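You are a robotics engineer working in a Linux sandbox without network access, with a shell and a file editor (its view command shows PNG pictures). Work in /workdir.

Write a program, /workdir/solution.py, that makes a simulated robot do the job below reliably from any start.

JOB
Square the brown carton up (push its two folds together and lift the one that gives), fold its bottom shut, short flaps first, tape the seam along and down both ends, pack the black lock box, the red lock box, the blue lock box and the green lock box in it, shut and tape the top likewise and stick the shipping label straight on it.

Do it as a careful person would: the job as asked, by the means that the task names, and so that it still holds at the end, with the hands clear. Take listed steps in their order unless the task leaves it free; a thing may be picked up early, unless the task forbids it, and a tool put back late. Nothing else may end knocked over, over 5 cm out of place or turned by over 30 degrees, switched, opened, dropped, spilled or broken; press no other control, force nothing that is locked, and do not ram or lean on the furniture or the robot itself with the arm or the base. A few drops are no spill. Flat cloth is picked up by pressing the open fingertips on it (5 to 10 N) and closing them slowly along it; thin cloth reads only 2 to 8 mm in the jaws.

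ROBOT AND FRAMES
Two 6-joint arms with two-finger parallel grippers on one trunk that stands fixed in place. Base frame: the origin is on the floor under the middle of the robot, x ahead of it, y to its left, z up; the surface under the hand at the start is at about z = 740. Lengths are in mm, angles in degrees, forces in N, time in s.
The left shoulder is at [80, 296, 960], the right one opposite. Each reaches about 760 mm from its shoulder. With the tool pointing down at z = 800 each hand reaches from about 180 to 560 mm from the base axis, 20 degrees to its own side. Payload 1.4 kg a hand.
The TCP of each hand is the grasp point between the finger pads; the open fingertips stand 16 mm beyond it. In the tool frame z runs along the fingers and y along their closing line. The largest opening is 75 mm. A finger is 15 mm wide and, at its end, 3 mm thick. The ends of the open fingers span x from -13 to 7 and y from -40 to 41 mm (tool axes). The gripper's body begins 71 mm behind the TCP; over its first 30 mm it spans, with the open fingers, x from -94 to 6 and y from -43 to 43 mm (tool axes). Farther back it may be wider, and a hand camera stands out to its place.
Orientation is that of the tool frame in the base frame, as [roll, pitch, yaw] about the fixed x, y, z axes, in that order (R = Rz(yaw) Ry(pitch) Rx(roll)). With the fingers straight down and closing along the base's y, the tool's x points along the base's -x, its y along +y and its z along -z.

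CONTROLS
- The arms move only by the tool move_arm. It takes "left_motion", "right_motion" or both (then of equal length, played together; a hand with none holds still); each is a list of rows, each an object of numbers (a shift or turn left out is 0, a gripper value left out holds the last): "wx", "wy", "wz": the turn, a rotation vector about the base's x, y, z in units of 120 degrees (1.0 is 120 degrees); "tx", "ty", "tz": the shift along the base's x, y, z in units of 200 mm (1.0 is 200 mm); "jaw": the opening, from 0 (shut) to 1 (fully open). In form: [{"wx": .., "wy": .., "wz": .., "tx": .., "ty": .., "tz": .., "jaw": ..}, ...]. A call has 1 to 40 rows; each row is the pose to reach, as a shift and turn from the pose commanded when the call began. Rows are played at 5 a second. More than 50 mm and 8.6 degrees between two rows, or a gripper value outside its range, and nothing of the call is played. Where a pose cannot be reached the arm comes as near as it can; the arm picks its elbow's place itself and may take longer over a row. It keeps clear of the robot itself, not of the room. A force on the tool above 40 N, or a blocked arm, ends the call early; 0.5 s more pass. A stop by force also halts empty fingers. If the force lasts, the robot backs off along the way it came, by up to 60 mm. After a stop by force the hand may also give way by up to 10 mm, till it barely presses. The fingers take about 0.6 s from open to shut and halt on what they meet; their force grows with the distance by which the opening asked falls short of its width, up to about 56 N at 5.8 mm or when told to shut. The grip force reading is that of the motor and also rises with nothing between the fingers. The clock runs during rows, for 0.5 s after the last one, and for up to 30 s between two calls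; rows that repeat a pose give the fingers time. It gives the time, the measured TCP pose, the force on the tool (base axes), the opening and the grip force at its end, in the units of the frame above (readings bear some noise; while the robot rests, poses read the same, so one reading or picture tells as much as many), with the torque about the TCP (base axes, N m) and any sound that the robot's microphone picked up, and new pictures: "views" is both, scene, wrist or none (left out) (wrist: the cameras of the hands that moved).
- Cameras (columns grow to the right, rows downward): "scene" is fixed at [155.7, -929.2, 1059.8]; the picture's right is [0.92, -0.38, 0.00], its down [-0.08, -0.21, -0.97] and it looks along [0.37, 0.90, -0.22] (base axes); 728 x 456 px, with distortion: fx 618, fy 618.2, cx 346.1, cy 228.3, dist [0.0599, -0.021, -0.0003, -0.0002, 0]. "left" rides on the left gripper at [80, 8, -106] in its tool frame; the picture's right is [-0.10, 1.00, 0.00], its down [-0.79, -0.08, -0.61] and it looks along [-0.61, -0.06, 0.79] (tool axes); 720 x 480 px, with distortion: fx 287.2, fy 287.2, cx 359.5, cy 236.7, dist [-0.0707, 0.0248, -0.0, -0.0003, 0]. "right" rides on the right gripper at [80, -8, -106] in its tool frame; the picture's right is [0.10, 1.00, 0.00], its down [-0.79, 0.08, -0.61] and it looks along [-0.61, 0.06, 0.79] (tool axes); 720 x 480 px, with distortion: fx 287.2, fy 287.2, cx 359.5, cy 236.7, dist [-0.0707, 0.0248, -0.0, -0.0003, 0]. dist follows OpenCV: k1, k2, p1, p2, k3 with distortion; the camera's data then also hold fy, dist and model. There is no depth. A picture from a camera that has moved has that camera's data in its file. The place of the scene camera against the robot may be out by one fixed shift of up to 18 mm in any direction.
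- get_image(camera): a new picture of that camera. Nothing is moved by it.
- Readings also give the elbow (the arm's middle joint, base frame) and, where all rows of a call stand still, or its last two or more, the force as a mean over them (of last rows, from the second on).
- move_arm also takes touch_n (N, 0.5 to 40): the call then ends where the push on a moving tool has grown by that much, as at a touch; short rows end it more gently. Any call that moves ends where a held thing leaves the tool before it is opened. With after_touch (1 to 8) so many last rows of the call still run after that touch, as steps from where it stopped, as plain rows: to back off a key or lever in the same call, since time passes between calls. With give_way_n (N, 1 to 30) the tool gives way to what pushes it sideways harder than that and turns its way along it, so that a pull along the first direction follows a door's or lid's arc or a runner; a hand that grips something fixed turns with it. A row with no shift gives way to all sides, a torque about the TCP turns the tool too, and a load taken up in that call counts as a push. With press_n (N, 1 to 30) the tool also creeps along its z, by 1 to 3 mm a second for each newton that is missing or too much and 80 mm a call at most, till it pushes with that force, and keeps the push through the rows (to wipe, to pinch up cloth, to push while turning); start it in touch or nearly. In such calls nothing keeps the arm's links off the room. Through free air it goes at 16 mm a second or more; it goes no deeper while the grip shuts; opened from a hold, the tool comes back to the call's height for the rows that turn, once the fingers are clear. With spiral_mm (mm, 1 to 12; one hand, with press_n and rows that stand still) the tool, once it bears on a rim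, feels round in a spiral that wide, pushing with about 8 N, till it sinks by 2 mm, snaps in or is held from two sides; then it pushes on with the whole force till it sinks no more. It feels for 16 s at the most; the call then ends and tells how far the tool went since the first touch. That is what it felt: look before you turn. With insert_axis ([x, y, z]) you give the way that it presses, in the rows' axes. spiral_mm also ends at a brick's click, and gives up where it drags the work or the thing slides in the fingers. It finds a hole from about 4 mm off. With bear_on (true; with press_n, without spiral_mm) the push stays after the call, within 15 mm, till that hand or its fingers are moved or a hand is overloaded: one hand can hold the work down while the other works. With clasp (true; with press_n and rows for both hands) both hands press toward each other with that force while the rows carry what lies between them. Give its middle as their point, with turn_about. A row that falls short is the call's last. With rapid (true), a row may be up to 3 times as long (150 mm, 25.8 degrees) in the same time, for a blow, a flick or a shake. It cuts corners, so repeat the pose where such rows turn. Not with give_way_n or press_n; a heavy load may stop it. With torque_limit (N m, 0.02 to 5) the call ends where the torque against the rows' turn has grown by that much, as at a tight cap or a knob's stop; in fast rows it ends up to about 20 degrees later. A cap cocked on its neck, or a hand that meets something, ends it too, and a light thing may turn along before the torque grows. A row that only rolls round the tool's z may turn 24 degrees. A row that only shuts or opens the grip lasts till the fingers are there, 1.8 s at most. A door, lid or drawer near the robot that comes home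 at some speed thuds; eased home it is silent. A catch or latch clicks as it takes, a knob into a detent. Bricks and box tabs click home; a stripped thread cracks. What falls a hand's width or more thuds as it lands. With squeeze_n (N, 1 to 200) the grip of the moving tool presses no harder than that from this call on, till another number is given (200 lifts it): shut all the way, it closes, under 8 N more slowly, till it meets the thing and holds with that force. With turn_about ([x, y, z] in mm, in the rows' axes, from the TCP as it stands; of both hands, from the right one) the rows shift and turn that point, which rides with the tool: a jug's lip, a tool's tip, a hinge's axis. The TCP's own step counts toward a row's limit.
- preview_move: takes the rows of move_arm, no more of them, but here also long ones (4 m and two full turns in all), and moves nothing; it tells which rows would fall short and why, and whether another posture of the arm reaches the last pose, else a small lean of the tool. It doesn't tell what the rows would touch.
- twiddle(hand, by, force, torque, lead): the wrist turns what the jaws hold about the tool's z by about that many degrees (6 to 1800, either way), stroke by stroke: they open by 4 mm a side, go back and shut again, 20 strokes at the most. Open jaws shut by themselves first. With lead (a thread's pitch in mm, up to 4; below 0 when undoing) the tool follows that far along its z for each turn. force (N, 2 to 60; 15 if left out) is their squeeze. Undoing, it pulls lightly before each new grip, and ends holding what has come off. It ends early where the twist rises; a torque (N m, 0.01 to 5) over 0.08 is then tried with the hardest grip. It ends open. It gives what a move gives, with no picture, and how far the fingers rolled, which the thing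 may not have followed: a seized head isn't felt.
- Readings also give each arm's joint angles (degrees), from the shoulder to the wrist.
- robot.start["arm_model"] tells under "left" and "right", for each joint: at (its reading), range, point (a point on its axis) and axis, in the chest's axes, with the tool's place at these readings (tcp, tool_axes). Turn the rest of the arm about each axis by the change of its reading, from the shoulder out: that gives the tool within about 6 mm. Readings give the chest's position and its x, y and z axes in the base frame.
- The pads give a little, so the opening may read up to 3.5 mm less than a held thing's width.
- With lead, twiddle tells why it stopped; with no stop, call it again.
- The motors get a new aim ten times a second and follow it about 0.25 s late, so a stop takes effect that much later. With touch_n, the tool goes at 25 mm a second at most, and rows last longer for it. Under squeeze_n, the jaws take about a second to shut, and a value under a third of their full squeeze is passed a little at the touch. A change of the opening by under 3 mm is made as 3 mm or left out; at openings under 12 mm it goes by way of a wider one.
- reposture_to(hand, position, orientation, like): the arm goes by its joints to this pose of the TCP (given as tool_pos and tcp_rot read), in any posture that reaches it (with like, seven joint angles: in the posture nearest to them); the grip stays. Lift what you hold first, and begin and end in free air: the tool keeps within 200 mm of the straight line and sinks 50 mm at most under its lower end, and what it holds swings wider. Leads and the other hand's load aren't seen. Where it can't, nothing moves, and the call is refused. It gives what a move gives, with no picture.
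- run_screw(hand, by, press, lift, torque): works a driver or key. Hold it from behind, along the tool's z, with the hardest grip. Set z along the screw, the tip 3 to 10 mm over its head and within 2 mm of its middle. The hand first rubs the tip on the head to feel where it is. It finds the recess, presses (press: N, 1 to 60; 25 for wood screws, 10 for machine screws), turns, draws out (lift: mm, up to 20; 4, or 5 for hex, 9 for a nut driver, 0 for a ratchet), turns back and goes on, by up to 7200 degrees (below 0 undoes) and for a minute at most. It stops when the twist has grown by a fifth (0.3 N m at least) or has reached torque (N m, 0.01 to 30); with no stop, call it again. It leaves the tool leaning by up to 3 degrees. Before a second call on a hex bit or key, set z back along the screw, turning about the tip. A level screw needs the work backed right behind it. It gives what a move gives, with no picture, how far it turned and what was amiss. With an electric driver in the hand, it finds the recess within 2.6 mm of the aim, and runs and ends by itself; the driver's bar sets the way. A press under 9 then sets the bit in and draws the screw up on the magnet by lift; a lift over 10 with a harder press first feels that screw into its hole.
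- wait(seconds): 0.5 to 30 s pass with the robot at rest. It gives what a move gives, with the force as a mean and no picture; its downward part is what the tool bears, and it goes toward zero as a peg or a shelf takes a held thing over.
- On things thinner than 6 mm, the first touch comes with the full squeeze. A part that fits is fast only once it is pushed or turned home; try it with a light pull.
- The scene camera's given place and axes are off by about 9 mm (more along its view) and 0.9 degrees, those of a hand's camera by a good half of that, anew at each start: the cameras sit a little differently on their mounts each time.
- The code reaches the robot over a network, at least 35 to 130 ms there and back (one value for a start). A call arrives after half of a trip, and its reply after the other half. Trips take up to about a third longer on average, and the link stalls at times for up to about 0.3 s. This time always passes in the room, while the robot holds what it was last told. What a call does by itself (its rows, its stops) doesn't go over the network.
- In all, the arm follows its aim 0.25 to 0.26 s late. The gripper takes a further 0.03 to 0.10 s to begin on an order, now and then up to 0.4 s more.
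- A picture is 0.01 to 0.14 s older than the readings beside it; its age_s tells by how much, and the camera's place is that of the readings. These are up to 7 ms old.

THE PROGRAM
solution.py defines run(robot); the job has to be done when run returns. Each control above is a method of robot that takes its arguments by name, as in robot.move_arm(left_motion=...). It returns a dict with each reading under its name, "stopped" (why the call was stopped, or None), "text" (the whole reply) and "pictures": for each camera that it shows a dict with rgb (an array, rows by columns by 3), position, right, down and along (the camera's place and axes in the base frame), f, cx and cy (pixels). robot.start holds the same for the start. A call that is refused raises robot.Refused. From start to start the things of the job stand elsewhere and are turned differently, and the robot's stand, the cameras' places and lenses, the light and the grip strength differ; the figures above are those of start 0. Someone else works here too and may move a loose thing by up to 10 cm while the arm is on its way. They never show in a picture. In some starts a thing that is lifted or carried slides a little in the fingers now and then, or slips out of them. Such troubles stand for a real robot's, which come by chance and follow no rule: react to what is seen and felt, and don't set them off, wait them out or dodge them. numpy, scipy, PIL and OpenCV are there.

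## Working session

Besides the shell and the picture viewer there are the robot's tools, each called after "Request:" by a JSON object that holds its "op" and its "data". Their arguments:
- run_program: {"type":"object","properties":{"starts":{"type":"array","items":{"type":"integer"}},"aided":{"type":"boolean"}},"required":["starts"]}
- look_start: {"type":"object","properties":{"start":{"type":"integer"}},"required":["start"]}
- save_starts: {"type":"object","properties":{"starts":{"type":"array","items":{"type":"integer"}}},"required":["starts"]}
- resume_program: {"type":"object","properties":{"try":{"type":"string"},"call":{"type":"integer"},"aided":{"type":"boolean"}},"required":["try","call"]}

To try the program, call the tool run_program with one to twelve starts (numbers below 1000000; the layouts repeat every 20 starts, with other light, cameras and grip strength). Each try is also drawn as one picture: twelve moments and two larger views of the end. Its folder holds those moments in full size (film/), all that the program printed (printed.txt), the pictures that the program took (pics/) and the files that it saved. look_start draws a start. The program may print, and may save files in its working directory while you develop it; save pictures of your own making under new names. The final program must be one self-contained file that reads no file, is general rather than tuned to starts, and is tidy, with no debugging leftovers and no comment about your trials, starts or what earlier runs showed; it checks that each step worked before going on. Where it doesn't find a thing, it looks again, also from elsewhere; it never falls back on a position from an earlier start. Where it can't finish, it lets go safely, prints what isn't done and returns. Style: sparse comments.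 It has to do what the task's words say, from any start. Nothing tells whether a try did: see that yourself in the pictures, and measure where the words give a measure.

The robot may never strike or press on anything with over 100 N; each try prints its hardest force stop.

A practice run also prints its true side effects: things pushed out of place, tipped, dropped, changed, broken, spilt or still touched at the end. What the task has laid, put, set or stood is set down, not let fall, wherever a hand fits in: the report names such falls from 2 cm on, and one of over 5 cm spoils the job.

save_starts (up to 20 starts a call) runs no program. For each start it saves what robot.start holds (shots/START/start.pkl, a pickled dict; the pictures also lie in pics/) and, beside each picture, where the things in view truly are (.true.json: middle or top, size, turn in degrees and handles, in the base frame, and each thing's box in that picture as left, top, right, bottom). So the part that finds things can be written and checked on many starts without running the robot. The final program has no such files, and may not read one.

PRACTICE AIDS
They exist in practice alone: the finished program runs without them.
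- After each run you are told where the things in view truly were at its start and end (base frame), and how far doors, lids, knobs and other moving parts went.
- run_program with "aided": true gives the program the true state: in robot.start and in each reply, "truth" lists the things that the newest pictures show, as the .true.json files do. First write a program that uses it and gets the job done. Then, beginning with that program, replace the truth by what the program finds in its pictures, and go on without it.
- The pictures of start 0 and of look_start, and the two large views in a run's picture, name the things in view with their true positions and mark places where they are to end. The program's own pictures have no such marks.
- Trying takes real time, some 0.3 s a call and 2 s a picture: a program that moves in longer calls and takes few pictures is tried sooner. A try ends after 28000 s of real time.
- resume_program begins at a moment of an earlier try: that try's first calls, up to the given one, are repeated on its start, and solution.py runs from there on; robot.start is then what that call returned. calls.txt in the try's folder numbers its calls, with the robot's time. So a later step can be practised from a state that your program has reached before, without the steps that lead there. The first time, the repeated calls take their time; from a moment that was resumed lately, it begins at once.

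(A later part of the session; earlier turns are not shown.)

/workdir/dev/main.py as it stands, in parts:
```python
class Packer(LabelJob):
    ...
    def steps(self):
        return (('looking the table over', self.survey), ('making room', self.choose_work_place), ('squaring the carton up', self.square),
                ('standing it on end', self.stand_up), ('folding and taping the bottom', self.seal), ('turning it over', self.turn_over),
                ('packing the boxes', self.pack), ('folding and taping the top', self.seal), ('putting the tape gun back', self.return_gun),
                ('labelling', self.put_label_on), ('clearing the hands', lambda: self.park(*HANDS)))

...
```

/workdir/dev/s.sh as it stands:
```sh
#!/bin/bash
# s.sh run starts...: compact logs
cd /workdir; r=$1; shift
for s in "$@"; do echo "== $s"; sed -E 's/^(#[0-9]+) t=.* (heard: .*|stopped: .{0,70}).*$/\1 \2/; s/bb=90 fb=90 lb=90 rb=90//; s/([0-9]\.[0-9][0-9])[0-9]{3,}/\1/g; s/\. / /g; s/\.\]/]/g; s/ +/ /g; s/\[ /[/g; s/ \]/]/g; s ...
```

Request:
{"op": "run_program", "data": {"starts": [100,121,142,163,184,206], "aided": true}}

```text
start 100: the program ran to its end; ended at 951 s after 392 calls; force stops 0; side effects: none; picture: runs/074_start100/film.png
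truly, at the start (base frame, mm): brown carton middle [415.0, -91.0, 742.0], turned -110.0 degrees; black lock box middle [336.0, 121.0, 758.0], turned -149.0 degrees; brown carton inside top [378.0, -78.0, 818.0], turned -110.0 degrees; red lock box middle [314.0, 288.0, 758.0], turned 158.0 degrees; blue lock box middle [522.0, 112.0, 758.0], turned 165.0 degrees; green lock box middle [478.0, 234.0, 758.0], turned -9.0 degrees; shipping label middle [679.0, 115.0, 815.0], turned -83.0 degrees; brown carton front bottom flap middle [336.0, -63.0, 742.0], turned to 0.0 degrees (shut 90.0, open 0.0); brown carton left bottom flap middle [352.0, -31.0, 748.0], turned to 0.0 degrees (shut 90.0, open 0.0); brown carton back bottom flap middle [286.0, -204.0, 751.0], turned to 0.0 degrees (shut 90.0, open 0.0); brown carton left wall middle [427.0, -58.0, 748.0], turned to 2.0 degrees (shut 90.0, open 0.0); brown carton right bottom flap middle [278.0, -239.0, 744.0], turned to -0.0 degrees (shut 90.0, open 0.0); brown carton back wall middle [365.0, -232.0, 751.0], turned to 178.0 degrees (shut 90.0, open 0.0); brown carton right wall middle [353.0, -266.0, 744.0], turned to 2.0 degrees (shut 90.0, open 0.0); brown carton left top flap middle [502.0, -85.0, 748.0], turned to 0.0 degrees (shut 90.0, open 0.0); brown carton front top flap middle [494.0, -120.0, 742.0], turned to 0.0 degrees (shut 90.0, open 0.0)
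truly, at the end (base frame, mm): brown carton middle [480.0, -89.0, 787.0], turned -48.0 degrees; shipping label middle [679.0, 115.0, 815.0], turned -83.0 degrees; brown carton back top flap middle [391.0, -164.0, 833.0], turned to 90.2 degrees (shut 90.0, open 0.0); brown carton back wall middle [363.0, -189.0, 787.0], turned to 88.7 degrees (shut 90.0, open 0.0); brown carton right top flap middle [471.0, -194.0, 829.0], turned to 90.0 degrees (shut 90.0, open 0.0); brown carton left top flap middle [371.0, -85.0, 829.0], turned to 90.0 degrees (shut 90.0, open 0.0); brown carton back bottom flap middle [391.0, -164.0, 742.0], turned to 90.0 degrees (shut 90.0, open 0.0); blue tape gun middle [457.0, -415.0, 769.0], turned 14.0 degrees; brown carton front top flap middle [451.0, -115.0, 833.0], turned to 90.3 degrees (shut 90.0, open 0.0); brown carton right wall middle [496.0, -223.0, 787.0], turned to 91.3 degrees (shut 90.0, open 0.0); brown carton left wall middle [347.0, -56.0, 787.0], turned to 91.3 degrees (shut 90.0, open 0.0)
truly, parts that move: brown carton front bottom flap turns from 90 (shut) to 0 (open) degrees: 0 at the start, -4.2 to 90.3 on the way, 90 at the end; brown carton left bottom flap turns from 90 (shut) to 0 (open) degrees: 0 at the start, 0 to 121.9 on the way, 89.7 at the end; brown carton back bottom flap turns from 90 (shut) to 0 (open) degrees: 0 at the start, -12.2 to 90.3 on the way, 90 at the end; brown carton left wall turns from 90 (shut) to 0 (open) degrees: 2 at the start, 2 to 92.4 on the way, 91.3 at the end; brown carton right bottom flap turns from 90 (shut) to 0 (open) degrees: -0 at the start, -0 to 124.3 on the way, 89.7 at the end; brown carton back wall turns from 90 (shut) to 0 (open) degrees: 178 at the start,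 45 to 178 on the way, 88.7 at the end; brown carton right wall turns from 90 (shut) to 0 (open) degrees: 2 at the start, 2 to 135 on the way, 91.3 at the end; brown carton left top flap turns from 90 (shut) to 0 (open) degrees: 0 at the start, 0 to 118.4 on the way, 90 at the end

start 121: the program ran to its end; ended at 506 s after 194 calls; force stops 0; side effects: none; picture: runs/074_start121/film.png
truly, at the start (base frame, mm): brown carton middle [470.0, -23.0, 742.0], turned -82.0 degrees; black lock box middle [268.0, 166.0, 758.0], turned -104.0 degrees; brown carton inside top [430.0, -29.0, 818.0], turned -82.0 degrees; red lock box middle [314.0, 290.0, 758.0], turned 99.0 degrees; blue lock box middle [472.0, 174.0, 758.0], turned 136.0 degrees; green lock box middle [455.0, 325.0, 758.0], turned 154.0 degrees; shipping label middle [630.0, 228.0, 815.0], turned -102.0 degrees; brown carton left bottom flap middle [385.0, 0.0, 748.0], turned to 0.0 degrees (shut 90.0, open 0.0); brown carton front bottom flap middle [387.0, -35.0, 742.0], turned to 0.0 degrees (shut 90.0, open 0.0); brown carton left wall middle [465.0, 12.0, 748.0], turned to 2.0 degrees (shut 90.0, open 0.0); brown carton back bottom flap middle [409.0, -183.0, 751.0], turned to 0.0 degrees (shut 90.0, open 0.0); brown carton back wall middle [492.0, -171.0, 751.0], turned to 178.0 degrees (shut 90.0, open 0.0); brown carton left top flap middle [544.0, 23.0, 748.0], turned to 0.0 degrees (shut 90.0, open 0.0); brown carton front top flap middle [553.0, -11.0, 742.0], turned to 0.0 degrees (shut 90.0, open 0.0); label feeder middle [656.0, 223.0, 777.0], turned -102.0 degrees; brown carton back top flap middle [574.0, -159.0, 751.0], turned to 0.0 degrees (shut 90.0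, open 0.0)
truly, at the end (base frame, mm): brown carton middle [477.0, -52.0, 787.0], turned -51.0 degrees; black lock box middle [333.0, 143.0, 758.0], turned 160.0 degrees; red lock box middle [314.0, 290.0, 758.0], turned 99.0 degrees; blue lock box middle [471.0, 182.0, 758.0], turned 137.0 degrees; green lock box middle [455.0, 325.0, 758.0], turned 154.0 degrees; shipping label middle [630.0, 228.0, 815.0], turned -102.0 degrees; brown carton back top flap middle [354.0, -143.0, 871.0], turned to 1.2 degrees (shut 90.0, open 0.0); blue tape gun middle [356.0, -371.0, 769.0], turned -55.0 degrees; brown carton back wall middle [354.0, -144.0, 787.0], turned to 87.6 degrees (shut 90.0, open 0.0); brown carton right top flap middle [486.0, -185.0, 867.0], turned to -0.0 degrees (shut 90.0, open 0.0); brown carton right wall middle [485.0, -185.0, 787.0], turned to 92.4 degrees (shut 90.0, open 0.0); brown carton back bottom flap middle [383.0, -120.0, 742.0], turned to 90.2 degrees (shut 90.0, open 0.0); brown carton left top flap middle [345.0, -11.0, 867.0], turned to -0.0 degrees (shut 90.0, open 0.0); brown carton front top flap middle [477.0, -52.0, 871.0], turned to -0.1 degrees (shut 90.0, open 0.0); brown carton left wall middle [345.0, -11.0, 787.0], turned to 92.4 degrees (shut 90.0, open 0.0)
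truly, parts that move: brown carton left bottom flap turns from 90 (shut) to 0 (open) degrees: 0 at the start, 0 to 120.4 on the way, 89.9 at the end; brown carton front bottom flap turns from 90 (shut) to 0 (open) degrees: 0 at the start, -0.1 to 90.3 on the way, 90.2 at the end; brown carton left wall turns from 90 (shut) to 0 (open) degrees: 2 at the start, 2 to 92.4 on the way, 92.4 at the end; brown carton back bottom flap turns from 90 (shut) to 0 (open) degrees: 0 at the start, -14.4 to 90.3 on the way, 90.2 at the end; brown carton back wall turns from 90 (shut) to 0 (open) degrees: 178 at the start, 45 to 178 on the way, 87.6 at the end; brown carton left top flap turns from 90 (shut) to 0 (open) degrees: 0 at the start, 0 to 0 on the way, -0 at the end; brown carton front top flap turns from 90 (shut) to 0 (open) degrees: 0 at the start, -12.9 to 1.4 on the way, -0.1 at the end; brown carton back top flap turns from 90 (shut) to 0 (open) degrees: 0 at the start, 0 to 1.9 on the way, 1.2 at the end

start 142: the program ran to its end; ended at 764 s after 293 calls; force stops 0; side effects: none; picture: runs/074_start142/film.png
truly, at the start (base frame, mm): brown carton middle [384.0, -91.0, 742.0], turned -90.0 degrees; black lock box middle [368.0, 74.0, 758.0], turned 164.0 degrees; brown carton inside top [344.0, -91.0, 818.0], turned -90.0 degrees; red lock box middle [311.0, 221.0, 758.0], turned -41.0 degrees; blue lock box middle [620.0, -31.0, 758.0], turned -16.0 degrees; green lock box middle [453.0, 223.0, 758.0], turned 52.0 degrees; shipping label middle [625.0, 130.0, 815.0], turned -90.0 degrees; brown carton left bottom flap middle [304.0, -56.0, 748.0], turned to 0.0 degrees (shut 90.0, open 0.0); brown carton front bottom flap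 middle [300.0, -91.0, 742.0], turned to 0.0 degrees (shut 90.0, open 0.0); brown carton left wall middle [384.0, -56.0, 748.0], turned to 2.0 degrees (shut 90.0, open 0.0); brown carton back bottom flap middle [300.0, -241.0, 751.0], turned to 0.0 degrees (shut 90.0, open 0.0); brown carton back wall middle [384.0, -241.0, 751.0], turned to 178.0 degrees (shut 90.0, open 0.0); brown carton right bottom flap middle [304.0, -276.0, 744.0], turned to -0.0 degrees (shut 90.0, open 0.0); brown carton left top flap middle [464.0, -56.0, 748.0], turned to 0.0 degrees (shut 90.0, open 0.0); brown carton front top flap middle [468.0, -91.0, 742.0], turned to 0.0 degrees (shut 90.0, open 0.0); brown carton right wall middle [383.0, -276.0, 744.0], turned to 2.0 degrees (shut 90.0, open 0.0)
truly, at the end (base frame, mm): brown carton middle [329.0, -159.0, 742.0], turned -73.0 degrees; brown carton inside top [291.0, -170.0, 819.0], turned -73.0 degrees; blue lock box middle [388.0, 111.0, 768.0], turned 15.0 degrees; green lock box middle [453.0, 223.0, 758.0], turned 52.0 degrees; shipping label middle [625.0, 130.0, 815.0], turned -90.0 degrees; brown carton right bottom flap middle [310.0, -240.0, 818.0], turned to 89.8 degrees (shut 90.0, open 0.0); brown carton back bottom flap middle [284.0, -169.0, 857.0], turned to 90.1 degrees (shut 90.0, open 0.0); brown carton right wall middle [361.0, -264.0, 819.0], turned to 91.3 degrees (shut 90.0, open 0.0); brown carton back wall middle [328.0, -156.0, 895.0], turned to 88.7 degrees (shut 90.0, open 0.0); brown carton front bottom flap middle [285.0, -172.0, 780.0], turned to 90.1 degrees (shut 90.0, open 0.0); brown carton left bottom flap middle [267.0, -99.0, 819.0], turned to 89.8 degrees (shut 90.0, open 0.0); brown carton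 right top flap middle [437.0, -241.0, 819.0], turned to 0.0 degrees (shut 90.0, open 0.0); brown carton back top flap middle [408.0, -131.0, 895.0], turned to 0.4 degrees (shut 90.0, open 0.0); brown carton left wall middle [296.0, -50.0, 819.0], turned to 91.3 degrees (shut 90.0, open 0.0); brown carton left top flap middle [372.0, -27.0, 819.0], turned to -0.0 degrees (shut 90.0, open 0.0); blue tape gun middle [505.0, -484.0, 769.0], turned 60.0 degrees
truly, parts that move: brown carton left bottom flap turns from 90 (shut) to 0 (open) degrees: 0 at the start, 0 to 108.2 on the way, 89.8 at the end; brown carton front bottom flap turns from 90 (shut) to 0 (open) degrees: 0 at the start, -13.2 to 90.3 on the way, 90.1 at the end; brown carton left wall turns from 90 (shut) to 0 (open) degrees: 2 at the start, 2 to 91.3 on the way, 91.3 at the end; brown carton back bottom flap turns from 90 (shut) to 0 (open) degrees: 0 at the start, -15.9 to 90.3 on the way, 90.1 at the end; brown carton back wall turns from 90 (shut) to 0 (open) degrees: 178 at the start, 46.2 to 178 on the way, 88.7 at the end; brown carton right bottom flap turns from 90 (shut) to 0 (open) degrees: -0 at the start, -0 to 119.2 on the way, 89.8 at the end; brown carton left top flap turns from 90 (shut) to 0 (open) degrees: 0 at the start, 0 to 0 on the way, -0 at the end; brown carton front top flap turns from 90 (shut) to 0 (open) degrees: 0 at the start, -16 to 2.5 on the way, -0.2 at the end

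start 163: the program ran to its end; ended at 406 s after 166 calls; force stops 0; side effects: none; picture: runs/074_start163/film.png
truly, at the start (base frame, mm): brown carton middle [449.0, -12.0, 742.0], turned -90.0 degrees; black lock box middle [455.0, 172.0, 758.0], turned 76.0 degrees; brown carton inside top [410.0, -12.0, 818.0], turned -90.0 degrees; red lock box middle [367.0, 295.0, 758.0], turned 22.0 degrees; blue lock box middle [587.0, 175.0, 758.0], turned -74.0 degrees; green lock box middle [517.0, 300.0, 758.0], turned -6.0 degrees; shipping label middle [691.0, 159.0, 815.0], turned -93.0 degrees; brown carton front bottom flap middle [366.0, -11.0, 742.0], turned to 0.0 degrees (shut 90.0, open 0.0); brown carton left bottom flap middle [370.0, 24.0, 748.0], turned to 0.0 degrees (shut 90.0, open 0.0); brown carton back bottom flap middle [365.0, -161.0, 751.0], turned to 0.0 degrees (shut 90.0, open 0.0); brown carton right bottom flap middle [368.0, -196.0, 744.0], turned to -0.0 degrees (shut 90.0, open 0.0); brown carton left wall middle [450.0, 23.0, 748.0], turned to 2.0 degrees (shut 90.0, open 0.0); brown carton back wall middle [449.0, -162.0, 751.0], turned to 178.0 degrees (shut 90.0, open 0.0); brown carton right wall middle [448.0, -197.0, 744.0], turned to 2.0 degrees (shut 90.0, open 0.0); brown carton left top flap middle [530.0, 23.0, 748.0], turned to 0.0 degrees (shut 90.0, open 0.0); brown carton front top flap middle [533.0, -12.0, 742.0], turned to 0.0 degrees (shut 90.0, open 0.0)
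truly, at the end (base frame, mm): brown carton middle [378.0, -60.0, 895.0], turned -51.0 degrees; blue lock box middle [590.0, 176.0, 758.0], turned -72.0 degrees; green lock box middle [517.0, 300.0, 758.0], turned -6.0 degrees; shipping label middle [691.0, 159.0, 815.0], turned -93.0 degrees; brown carton front top flap middle [313.0, -112.0, 894.0], turned to 1.3 degrees (shut 90.0, open 0.0); brown carton right top flap middle [384.0, -195.0, 819.0], turned to 0.0 degrees (shut 90.0, open 0.0); brown carton right wall middle [446.0, -145.0, 818.0], turned to 92.4 degrees (shut 90.0, open 0.0); brown carton back top flap middle [309.0, -107.0, 742.0], turned to 0.3 degrees (shut 90.0, open 0.0); brown carton left wall middle [306.0, 30.0, 819.0], turned to 92.4 degrees (shut 90.0, open 0.0); brown carton left top flap middle [244.0, -20.0, 818.0], turned to 0.4 degrees (shut 90.0, open 0.0); brown carton right bottom flap middle [455.0, -89.0, 820.0], turned to 90.0 degrees (shut 90.0, open 0.0); blue tape gun middle [517.0, -416.0, 769.0], turned 65.0 degrees; brown carton left bottom flap middle [363.0, 26.0, 817.0], turned to 90.0 degrees (shut 90.0, open 0.0); brown carton front bottom flap middle [414.0, -32.0, 857.0], turned to 90.2 degrees (shut 90.0, open 0.0); brown carton back wall middle [374.0, -55.0, 742.0], turned to 87.6 degrees (shut 90.0, open 0.0); brown carton back bottom flap middle [410.0, -27.0, 780.0], turned to 90.3 degrees (shut 90.0, open 0.0)
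truly, parts that move: brown carton front bottom flap turns from 90 (shut) to 0 (open) degrees: 0 at the start, -3.3 to 90.3 on the way, 90.2 at the end; brown carton left bottom flap turns from 90 (shut) to 0 (open) degrees: 0 at the start, 0 to 120.2 on the way, 90 at the end; brown carton back bottom flap turns from 90 (shut) to 0 (open) degrees: 0 at the start, -14 to 90.3 on the way, 90.3 at the end; brown carton right bottom flap turns from 90 (shut) to 0 (open) degrees: -0 at the start, -0 to 120.9 on the way, 90 at the end; brown carton left wall turns from 90 (shut) to 0 (open) degrees: 2 at the start, 2 to 135 on the way, 92.4 at the end; brown carton back wall turns from 90 (shut) to 0 (open) degrees: 178 at the start, 45 to 178 on the way, 87.6 at the end; brown carton right wall turns from 90 (shut) to 0 (open) degrees: 2 at the start, 2 to 135 on the way, 92.4 at the end; brown carton left top flap turns from 90 (shut) to 0 (open) degrees: 0 at the start, 0 to 0.4 on the way, 0.4 at the end

start 184: the program ran to its end; ended at 869 s after 338 calls; force stops 0; side effects: none; picture: runs/074_start184/film.png
truly, at the start (base frame, mm): brown carton middle [309.0, -85.0, 742.0], turned -95.0 degrees; black lock box middle [288.0, 162.0, 758.0], turned 129.0 degrees; brown carton inside top [269.0, -81.0, 818.0], turned -95.0 degrees; red lock box middle [255.0, 291.0, 758.0], turned -107.0 degrees; blue lock box middle [433.0, 168.0, 758.0], turned 39.0 degrees; green lock box middle [371.0, 320.0, 758.0], turned -83.0 degrees; shipping label middle [622.0, 162.0, 815.0], turned -58.0 degrees; brown carton left wall middle [312.0, -50.0, 748.0], turned to 2.0 degrees (shut 90.0, open 0.0); brown carton left bottom flap middle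 [232.0, -42.0, 748.0], turned to 0.0 degrees (shut 90.0, open 0.0); brown carton front bottom flap middle [225.0, -77.0, 742.0], turned to 0.0 degrees (shut 90.0, open 0.0); brown carton left top flap middle [391.0, -57.0, 748.0], turned to 0.0 degrees (shut 90.0, open 0.0); brown carton front top flap middle [392.0, -93.0, 742.0], turned to 0.0 degrees (shut 90.0, open 0.0); brown carton back wall middle [294.0, -234.0, 751.0], turned to 178.0 degrees (shut 90.0, open 0.0); brown carton back bottom flap middle [211.0, -226.0, 751.0], turned to 0.0 degrees (shut 90.0, open 0.0); brown carton back top flap middle [378.0, -242.0, 751.0], turned to 0.0 degrees (shut 90.0, open 0.0); brown carton right wall middle [291.0, -269.0, 744.0], turned to 2.0 degrees (shut 90.0, open 0.0)
truly, at the end (base frame, mm): brown carton middle [474.0, -81.0, 787.0], turned -47.0 degrees; red lock box middle [423.0, -201.0, 765.0], turned -41.0 degrees; green lock box middle [480.0, -143.0, 765.0], turned 135.0 degrees; shipping label middle [622.0, 162.0, 815.0], turned -58.0 degrees; brown carton back top flap middle [361.0, -181.0, 871.0], turned to 4.1 degrees (shut 90.0, open 0.0); brown carton back wall middle [359.0, -183.0, 787.0], turned to 88.1 degrees (shut 90.0, open 0.0); blue tape gun middle [361.0, -437.0, 769.0], turned 29.0 degrees; brown carton right top flap middle [468.0, -184.0, 831.0], turned to 87.6 degrees (shut 90.0, open 0.0); brown carton left top flap middle [364.0, -79.0, 836.0], turned to 80.3 degrees (shut 90.0, open 0.0); brown carton back bottom flap middle [386.0, -156.0, 742.0], turned to 90.0 degrees (shut 90.0, open 0.0); brown carton right wall middle [493.0, -213.0, 787.0], turned to 91.9 degrees (shut 90.0, open 0.0); brown carton front top flap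 middle [461.0, -93.0, 867.0], turned to 27.3 degrees (shut 90.0, open 0.0); brown carton left wall middle [339.0, -50.0, 787.0], turned to 91.9 degrees (shut 90.0, open 0.0); brown carton right bottom flap middle [468.0, -184.0, 745.0], turned to 89.7 degrees (shut 90.0, open 0.0)
truly, parts that move: brown carton left wall turns from 90 (shut) to 0 (open) degrees: 2 at the start, 2 to 135 on the way, 91.9 at the end; brown carton left bottom flap turns from 90 (shut) to 0 (open) degrees: 0 at the start, 0 to 121.1 on the way, 89.7 at the end; brown carton front bottom flap turns from 90 (shut) to 0 (open) degrees: 0 at the start, -2.7 to 90.3 on the way, 90 at the end; brown carton left top flap turns from 90 (shut) to 0 (open) degrees: 0 at the start, 0 to 118.5 on the way, 80.3 at the end; brown carton front top flap turns from 90 (shut) to 0 (open) degrees: 0 at the start, -15.9 to 51.1 on the way, 27.3 at the end; brown carton back wall turns from 90 (shut) to 0 (open) degrees: 178 at the start, 45 to 178 on the way, 88.1 at the end; brown carton back bottom flap turns from 90 (shut) to 0 (open) degrees: 0 at the start, -15.4 to 90.3 on the way, 90 at the end; brown carton back top flap turns from 90 (shut) to 0 (open) degrees: 0 at the start, -1.9 to 15.3 on the way, 4.1 at the end

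start 206: the program ran to its end; ended at 988 s after 394 calls; force stops 0; side effects: ct carton back is still touched; picture: runs/074_start206/film.png
truly, at the start (base frame, mm): brown carton middle [355.0, -82.0, 742.0], turned -91.0 degrees; black lock box middle [356.0, 122.0, 758.0], turned -10.0 degrees; brown carton inside top [315.0, -81.0, 818.0], turned -91.0 degrees; red lock box middle [367.0, 276.0, 758.0], turned -13.0 degrees; blue lock box middle [634.0, -77.0, 758.0], turned 175.0 degrees; green lock box middle [525.0, 58.0, 758.0], turned -164.0 degrees; shipping label middle [636.0, 149.0, 815.0], turned -98.0 degrees; brown carton left bottom flap middle [276.0, -46.0, 748.0], turned to 0.0 degrees (shut 90.0, open 0.0); brown carton left wall middle [356.0, -47.0, 748.0], turned to 2.0 degrees (shut 90.0, open 0.0); brown carton front bottom flap middle [271.0, -81.0, 742.0], turned to 0.0 degrees (shut 90.0, open 0.0); brown carton left top flap middle [435.0, -48.0, 748.0], turned to 0.0 degrees (shut 90.0, open 0.0); brown carton front top flap middle [439.0, -83.0, 742.0], turned to 0.0 degrees (shut 90.0, open 0.0); brown carton back bottom flap middle [269.0, -231.0, 751.0], turned to 0.0 degrees (shut 90.0, open 0.0); brown carton back wall middle [353.0, -232.0, 751.0], turned to 178.0 degrees (shut 90.0, open 0.0); brown carton right bottom flap middle [272.0, -266.0, 744.0], turned to -0.0 degrees (shut 90.0, open 0.0); brown carton right wall middle [352.0, -267.0, 744.0], turned to 2.0 degrees (shut 90.0, open 0.0)
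truly, at the end (base frame, mm): brown carton middle [352.0, 40.0, 787.0], turned -44.0 degrees; red lock box middle [305.0, -83.0, 765.0], turned 134.0 degrees; blue lock box middle [336.0, -31.0, 765.0], turned -47.0 degrees; green lock box middle [357.0, -36.0, 801.0], turned -42.0 degrees; shipping label middle [636.0, 149.0, 815.0], turned -98.0 degrees; brown carton back top flap middle [240.0, -65.0, 871.0], turned to 0.3 degrees (shut 90.0, open 0.0); brown carton right top flap middle [354.0, -68.0, 851.0], turned to 55.8 degrees (shut 90.0, open 0.0); brown carton left top flap middle [241.0, 39.0, 841.0], turned to 72.4 degrees (shut 90.0, open 0.0); brown carton back wall middle [240.0, -65.0, 787.0], turned to 87.6 degrees (shut 90.0, open 0.0); brown carton front top flap middle [353.0, 42.0, 871.0], turned to -3.7 degrees (shut 90.0, open 0.0); blue tape gun middle [414.0, -514.0, 769.0], turned 56.0 degrees; brown carton left wall middle [216.0, 66.0, 787.0], turned to 92.4 degrees (shut 90.0, open 0.0); brown carton right wall middle [375.0, -91.0, 787.0], turned to 92.4 degrees (shut 90.0, open 0.0); brown carton right bottom flap middle [349.0, -63.0, 745.0], turned to 89.7 degrees (shut 90.0, open 0.0); brown carton back bottom flap middle [266.0, -38.0, 742.0], turned to 90.0 degrees (shut 90.0, open 0.0); brown carton front bottom flap middle [325.0, 13.0, 742.0], turned to 90.0 degrees (shut 90.0, open 0.0)
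truly, parts that move: brown carton left bottom flap turns from 90 (shut) to 0 (open) degrees: 0 at the start, 0 to 121.9 on the way, 89.7 at the end; brown carton left wall turns from 90 (shut) to 0 (open) degrees: 2 at the start, 2 to 92.4 on the way, 92.4 at the end; brown carton front bottom flap turns from 90 (shut) to 0 (open) degrees: 0 at the start, -2.1 to 90.3 on the way, 90 at the end; brown carton left top flap turns from 90 (shut) to 0 (open) degrees: 0 at the start, 0 to 126.3 on the way, 72.4 at the end; brown carton front top flap turns from 90 (shut) to 0 (open) degrees: 0 at the start, -16.1 to 1.3 on the way, -3.7 at the end; brown carton back bottom flap turns from 90 (shut) to 0 (open) degrees: 0 at the start, -13.2 to 90.3 on the way, 90 at the end; brown carton back wall turns from 90 (shut) to 0 (open) degrees: 178 at the start, 45 to 178 on the way, 87.6 at the end; brown carton right bottom flap turns from 90 (shut) to 0 (open) degrees: -0 at the start, -0 to 122.3 on the way, 89.7 at the end
```

```bash
cd /workdir; G="STEP|TROUBLE|MOVED|sealed|stopped|DONE|Not done|Error|unseen|heard: [^rs]|watchdog" W=130 dev/s.sh 074 100 121 142 163 184 206 | sed 's/ on end//; s/folding and taping the //'
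```

```text
== 100
STEP 0 looking the table over 0 0.0 1
STEP 1 making room 17 81.5 37
STEP 2 squaring the carton up 17 81.5 37
STEP 3 standing it 34 127.4 40
 MOVED 39 flat [-64 -84 126] 59 91
 MOVED 40 flat [6 -4 -6] 0 91
STEP 4 bottom 44 154.3 43
 MOVED 104 flat [-7 7 0] 0 90
sealed True True
STEP 5 turning it over 143 356.2 64
 MOVED 147 flat [49 33 73] 1 174
 MOVED 148 flat [44 24 -40] 0 180
 MOVED 156 flat [18 28 -105] -1 90
STEP 6 packing the boxes 161 414.9 74
 MOVED 185 flat [-9 -1 0] 1 90
 MOVED 185 black [-39 -27 0] 0 0
unseen set()
 MOVED 213 flat [-2 -9 0] -2 90
 MOVED 213 red [-31 -29 0] 1 0
unseen set()
 MOVED 237 blue [3 0 -9] -1 0
unseen set()
 MOVED 261 green [2 2 -15] -1 0
unseen set()
STEP 7 top 265 685.0 104
sealed True True
STEP 8 putting the tape gun back 354 860.3 121
STEP 9 labelling 364 878.1 121
TROUBLE with labelling: the label cannot be found 368
STEP 9 labelling 374 903.2 123
TROUBLE with labelling: the label cannot be found 377
STEP 9 labelling 383 927.0 124
TROUBLE with labelling: the label cannot be found 386
Not done: labelling, clearing the hands
== 121
STEP 0 looking the table over 0 0.0 1
STEP 1 making room 17 81.7 33
STEP 2 squaring the carton up 17 81.7 33
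STEP 3 standing it 34 126.8 36
 MOVED 39 flat [-129 -116 127] 32 92
STEP 4 bottom 44 153.8 40
 MOVED 104 flat [-8 8 0] -1 90
sealed True True
STEP 5 turning it over 144 363.2 60
 MOVED 148 flat [52 36 74] 2 177
 MOVED 149 flat [45 26 -41] 0 180
 MOVED 157 flat [27 19 -100] -3 88
STEP 6 packing the boxes 162 422.1 71
TROUBLE with packing the boxes: an arm fell short of its aim 174
STEP 6 packing the boxes 180 468.5 75
TROUBLE with packing the boxes: an arm fell short of its aim 181
STEP 6 packing the boxes 187 487.2 76
TROUBLE with packing the boxes: an arm fell short of its aim 188
Not done: packing the boxes, top, putting the tape gun back, labelling, clearing the hands
== 142
STEP 0 looking the table over 0 0.0 1
STEP 1 making room 17 80.2 33
STEP 2 squaring the carton up 17 80.2 33
 MOVED 27 flat [47 -7 0] -3 0
 MOVED 32 flat [11 -39 0] 20 0
 MOVED 56 flat [0 4 20] 1 10
 MOVED 57 flat [3 3 -20] 1 1
STEP 3 standing it 62 179.2 43
 MOVED 67 flat [-88 -49 126] 22 90
STEP 4 bottom 72 204.3 46
 MOVED 87 flat [-11 -13 0] 9 90
 MOVED 92 flat [13 -3 0] -1 90
 MOVED 132 flat [-8 5 0] -1 90
sealed True True
STEP 5 turning it over 172 399.5 63
 MOVED 176 flat [47 41 76] -2 174
 MOVED 177 flat [48 28 -43] -6 180
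 MOVED 185 flat [24 28 -102] 0 90
 MOVED 186 flat [6 -6 -5] -1 90
STEP 6 packing the boxes 190 456.9 72
 MOVED 204 black [-34 -29 0] 1 0
unseen set()
 MOVED 231 red [-31 -30 0] 1 0
unseen set()
 MOVED 242 flat [19 79 -1] 30 76
 MOVED 242 black [55 17 29] 30 14
 MOVED 242 red [87 62 29] 31 14
TROUBLE with packing the boxes: an arm fell short of its aim 242
 MOVED 246 flat [1 13 2] 1 90
 MOVED 246 black [3 12 -29] 1 0
 MOVED 246 red [5 14 -29] 1 0
 MOVED 248 black [-12 7 13] -6 6
 MOVED 248 red [-16 -3 13] -5 6
 MOVED 249 flat [-170 -152 -45] -48 0
 MOVED 249 black [-103 -16 -6] -47 90
 MOVED 249 red [-171 -78 -6] -52 90
 MOVED 252 blue [-8 -12 0] 7 0
STEP 6 packing the boxes 254 644.8 99
 MOVED 270 blue [13 20 10] 17 90
 MOVED 271 blue [11 -20 0] 19 90
TROUBLE with packing the boxes: the blue box cannot be found 277
STEP 6 packing the boxes 283 731.6 114
TROUBLE with packing the boxes: the blue box cannot be found 287
Not done: packing the boxes, top, putting the tape gun back, labelling, clearing the hands
== 163
STEP 0 looking the table over 0 0.0 1
STEP 1 making room 17 81.1 36
STEP 2 squaring the carton up 17 81.1 36
 MOVED 30 black [-2 15 0] 5 0
STEP 3 standing it 34 125.8 40
 MOVED 39 flat [-85 -157 132] 40 91
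 MOVED 40 flat [8 -6 -11] -1 90
STEP 4 bottom 44 151.7 43
 MOVED 105 flat [-14 10 0] -1 90
sealed True True
STEP 5 turning it over 140 345.8 62
 MOVED 144 flat [48 86 33] -12 180
 MOVED 147 flat [-13 23 0] 1 180
 MOVED 148 flat [-27 1 0] 9 180
TROUBLE with turning it over: no way to stand the carton up 148
STEP 5 turning it over 154 388.0 68
TROUBLE with turning it over: no way to stand the carton up 154
STEP 5 turning it over 160 397.1 68
TROUBLE with turning it over: no way to stand the carton up 160
Not done: turning it over, packing the boxes, top, putting the tape gun back, labelling, clearing the hands
== 184
STEP 0 looking the table over 0 0.0 0
STEP 1 making room 17 81.6 32
STEP 2 squaring the carton up 17 81.6 32
 MOVED 23 flat [131 19 0] 3 0
 MOVED 37 flat [2 4 13] 1 7
STEP 3 standing it 43 152.8 39
 MOVED 48 flat [-108 -111 127] 37 90
STEP 4 bottom 53 180.1 43
sealed True True
STEP 5 turning it over 153 388.7 63
 MOVED 157 flat [46 32 81] 1 164
 MOVED 158 flat [56 29 -46] -2 179
 MOVED 166 flat [27 28 -101] -2 91
STEP 6 packing the boxes 171 445.5 73
 MOVED 174 black [-40 -44 0] 0 0
 MOVED 176 black [-17 -8 0] -9 0
 MOVED 203 black [-35 -28 0] -1 0
unseen set()
 MOVED 230 flat [-2 -10 0] -3 90
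 MOVED 230 red [-32 -31 0] 2 0
unseen set()
 MOVED 253 blue [5 4 -15] -1 0
unseen {'blue'}
 MOVED 278 green [4 3 -13] 0 0
unseen {'blue'}
STEP 7 top 283 759.0 111
 MOVED 308 red [8 5 0] 2 0
 MOVED 308 green [6 7 0] 2 0
TROUBLE with top: the last flap does not fold 318
STEP 7 top 325 836.4 120
TROUBLE with top: no room to fold the short flaps 326
STEP 7 top 331 851.8 121
TROUBLE with top: no room to fold the short flaps 332
Not done: top, putting the tape gun back, labelling, clearing the hands
== 206
STEP 0 looking the table over 0 0.0 0
STEP 1 making room 17 82.4 35
STEP 2 squaring the carton up 27 108.2 38
 MOVED 100 flat [69 4 0] -10 0
STEP 3 standing it 116 301.3 61
 MOVED 121 flat [-86 -96 132] 51 91
 MOVED 122 flat [3 -2 -11] 0 91
STEP 4 bottom 126 329.0 64
sealed True True
STEP 5 turning it over 226 532.1 81
 MOVED 230 flat [46 34 76] 1 174
 MOVED 231 flat [42 27 -42] -2 180
 MOVED 239 flat [25 28 -101] -1 91
 MOVED 240 flat [4 -5 -7] 0 90
STEP 6 packing the boxes 244 593.0 90
 MOVED 261 flat [-26 -9 0] 7 90
 MOVED 261 black [-36 -29 0] 7 0
unseen set()
 MOVED 289 red [-30 -32 0] 0 0
unseen set()
 MOVED 314 flat [-39 77 0] 0 90
 MOVED 314 black [-49 83 0] 8 0
 MOVED 314 red [-39 81 0] -3 0
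 MOVED 317 blue [4 1 -44] -3 0
unseen {'blue', 'black'}
unseen {'blue', 'black', 'green'}
STEP 7 top 347 896.8 129
 MOVED 352 flat [-20 18 0] 0 90
 MOVED 352 black [-20 18 0] 0 0
 MOVED 352 red [-19 18 0] 0 0
 MOVED 352 blue [-19 18 0] 1 0
 MOVED 352 green [-20 18 0] 0 0
 MOVED 353 flat [-9 10 0] 0 90
 MOVED 353 black [-9 9 0] 0 0
 MOVED 353 red [-8 9 0] 1 0
 MOVED 353 blue [-9 9 0] 0 0
 MOVED 353 green [-8 10 0] 0 0
TROUBLE with top: no room to fold the long flaps 361
STEP 7 top 367 936.4 133
 MOVED 372 flat [-8 8 0] 0 90
 MOVED 372 black [-8 8 0] 0 0
 MOVED 372 red [-8 8 0] 0 0
 MOVED 372 blue [-8 8 0] 0 0
 MOVED 372 green [-8 8 0] 0 0
TROUBLE with top: no room to fold the long flaps 381
STEP 7 top 387 973.5 135
TROUBLE with top: no room to fold the short flaps 388
Not done: top, putting the tape gun back, labelling, clearing the hands
```

```bash
cd /workdir; ls runs | tail -12; wc -l dev/*.py | tail -70; cat dev/s.sh; cat dev/build.sh
```

```text
068_start5
069_start5
070_start5
071_start5
072_start5
073_start5
074_start100
074_start121
074_start142
074_start163
074_start184
074_start206
    25 dev/e25.py
    32 dev/e26.py
    21 dev/e27.py
    25 dev/e28.py
    15 dev/e29.py
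    19 dev/e3.py
    13 dev/e30.py
    12 dev/e31.py
    17 dev/e32.py
    16 dev/e33.py
    25 dev/e4.py
    14 dev/e40.py
    19 dev/e41.py
    25 dev/e42.py
    12 dev/e43.py
    27 dev/e44.py
    20 dev/e45.py
    23 dev/e46.py
    19 dev/e5.py
     8 dev/e50.py
    36 dev/e6.py
    19 dev/e7.py
    27 dev/e8.py
    24 dev/e9.py
    26 dev/e_cal.py
     5 dev/ed.py
   223 dev/find.py
    55 dev/fit1.py
   193 dev/fold.py
   160 dev/fold_old.py
    18 dev/fr.py
   185 dev/gun.py
   198 dev/job.py
    34 dev/job_clasp_old.py
    19 dev/kin0.py
    15 dev/kp.py
   141 dev/label.py
    24 dev/lay.py
     9 dev/lg.py
    83 dev/lib.py
    61 dev/main.py
    21 dev/mont.py
   309 dev/motion.py
   167 dev/motion_old.py
    18 dev/ov.py
    19 dev/p1.py
   175 dev/pack.py
    11 dev/pick_cal.py
    13 dev/pv.py
    27 dev/pv2.py
    28 dev/pv3.py
    15 dev/r1.py
    22 dev/r2.py
    22 dev/r3.py
     9 dev/r4.py
    10 dev/r5.py
    23 dev/r6.py
    24 dev/r7.py
   192 dev/rig.py
   170 dev/rig0.py
    36 dev/scan.py
    84 dev/sfm.py
   207 dev/sight.py
    50 dev/space.py
    23 dev/t_ik.py
    14 dev/t_sp.py
    22 dev/t_sp2.py
     9 dev/t_sv.py
   214 dev/vision.py
  4873 total
#!/bin/bash
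# s.sh run starts...: compact logs
cd /workdir; r=$1; shift
for s in "$@"; do echo "== $s"; sed -E 's/^(#[0-9]+) t=.* (heard: .*|stopped: .{0,70}).*$/\1 \2/; s/bb=90 fb=90 lb=90 rb=90//; s/([0-9]\.[0-9][0-9])[0-9]{3,}/\1/g; s/\. / /g; s/\.\]/]/g; s/ +/ /g; s/\[ /[/g; s/ \]/]/g; s/ lock box//; s/brown carton/flat/; s/blue tape gun/gun/' runs/${r}_start$s/out.txt | grep -v "^resumed" | grep -E "${G:-.}" | cut -c1-${W:-170} | tail -n ${T:-200}; tail -n 3 runs/${r}_start$s/printed.txt | cut -c1-200; done
#!/bin/bash
cd /workdir/dev; cat core.py vision.py sight.py space.py motion.py find.py boxes.py job.py gun.py fold.py pack.py label.py main.py rig.py "$@" > ../solution.py; python3 -m py_compile ../solution.py
```

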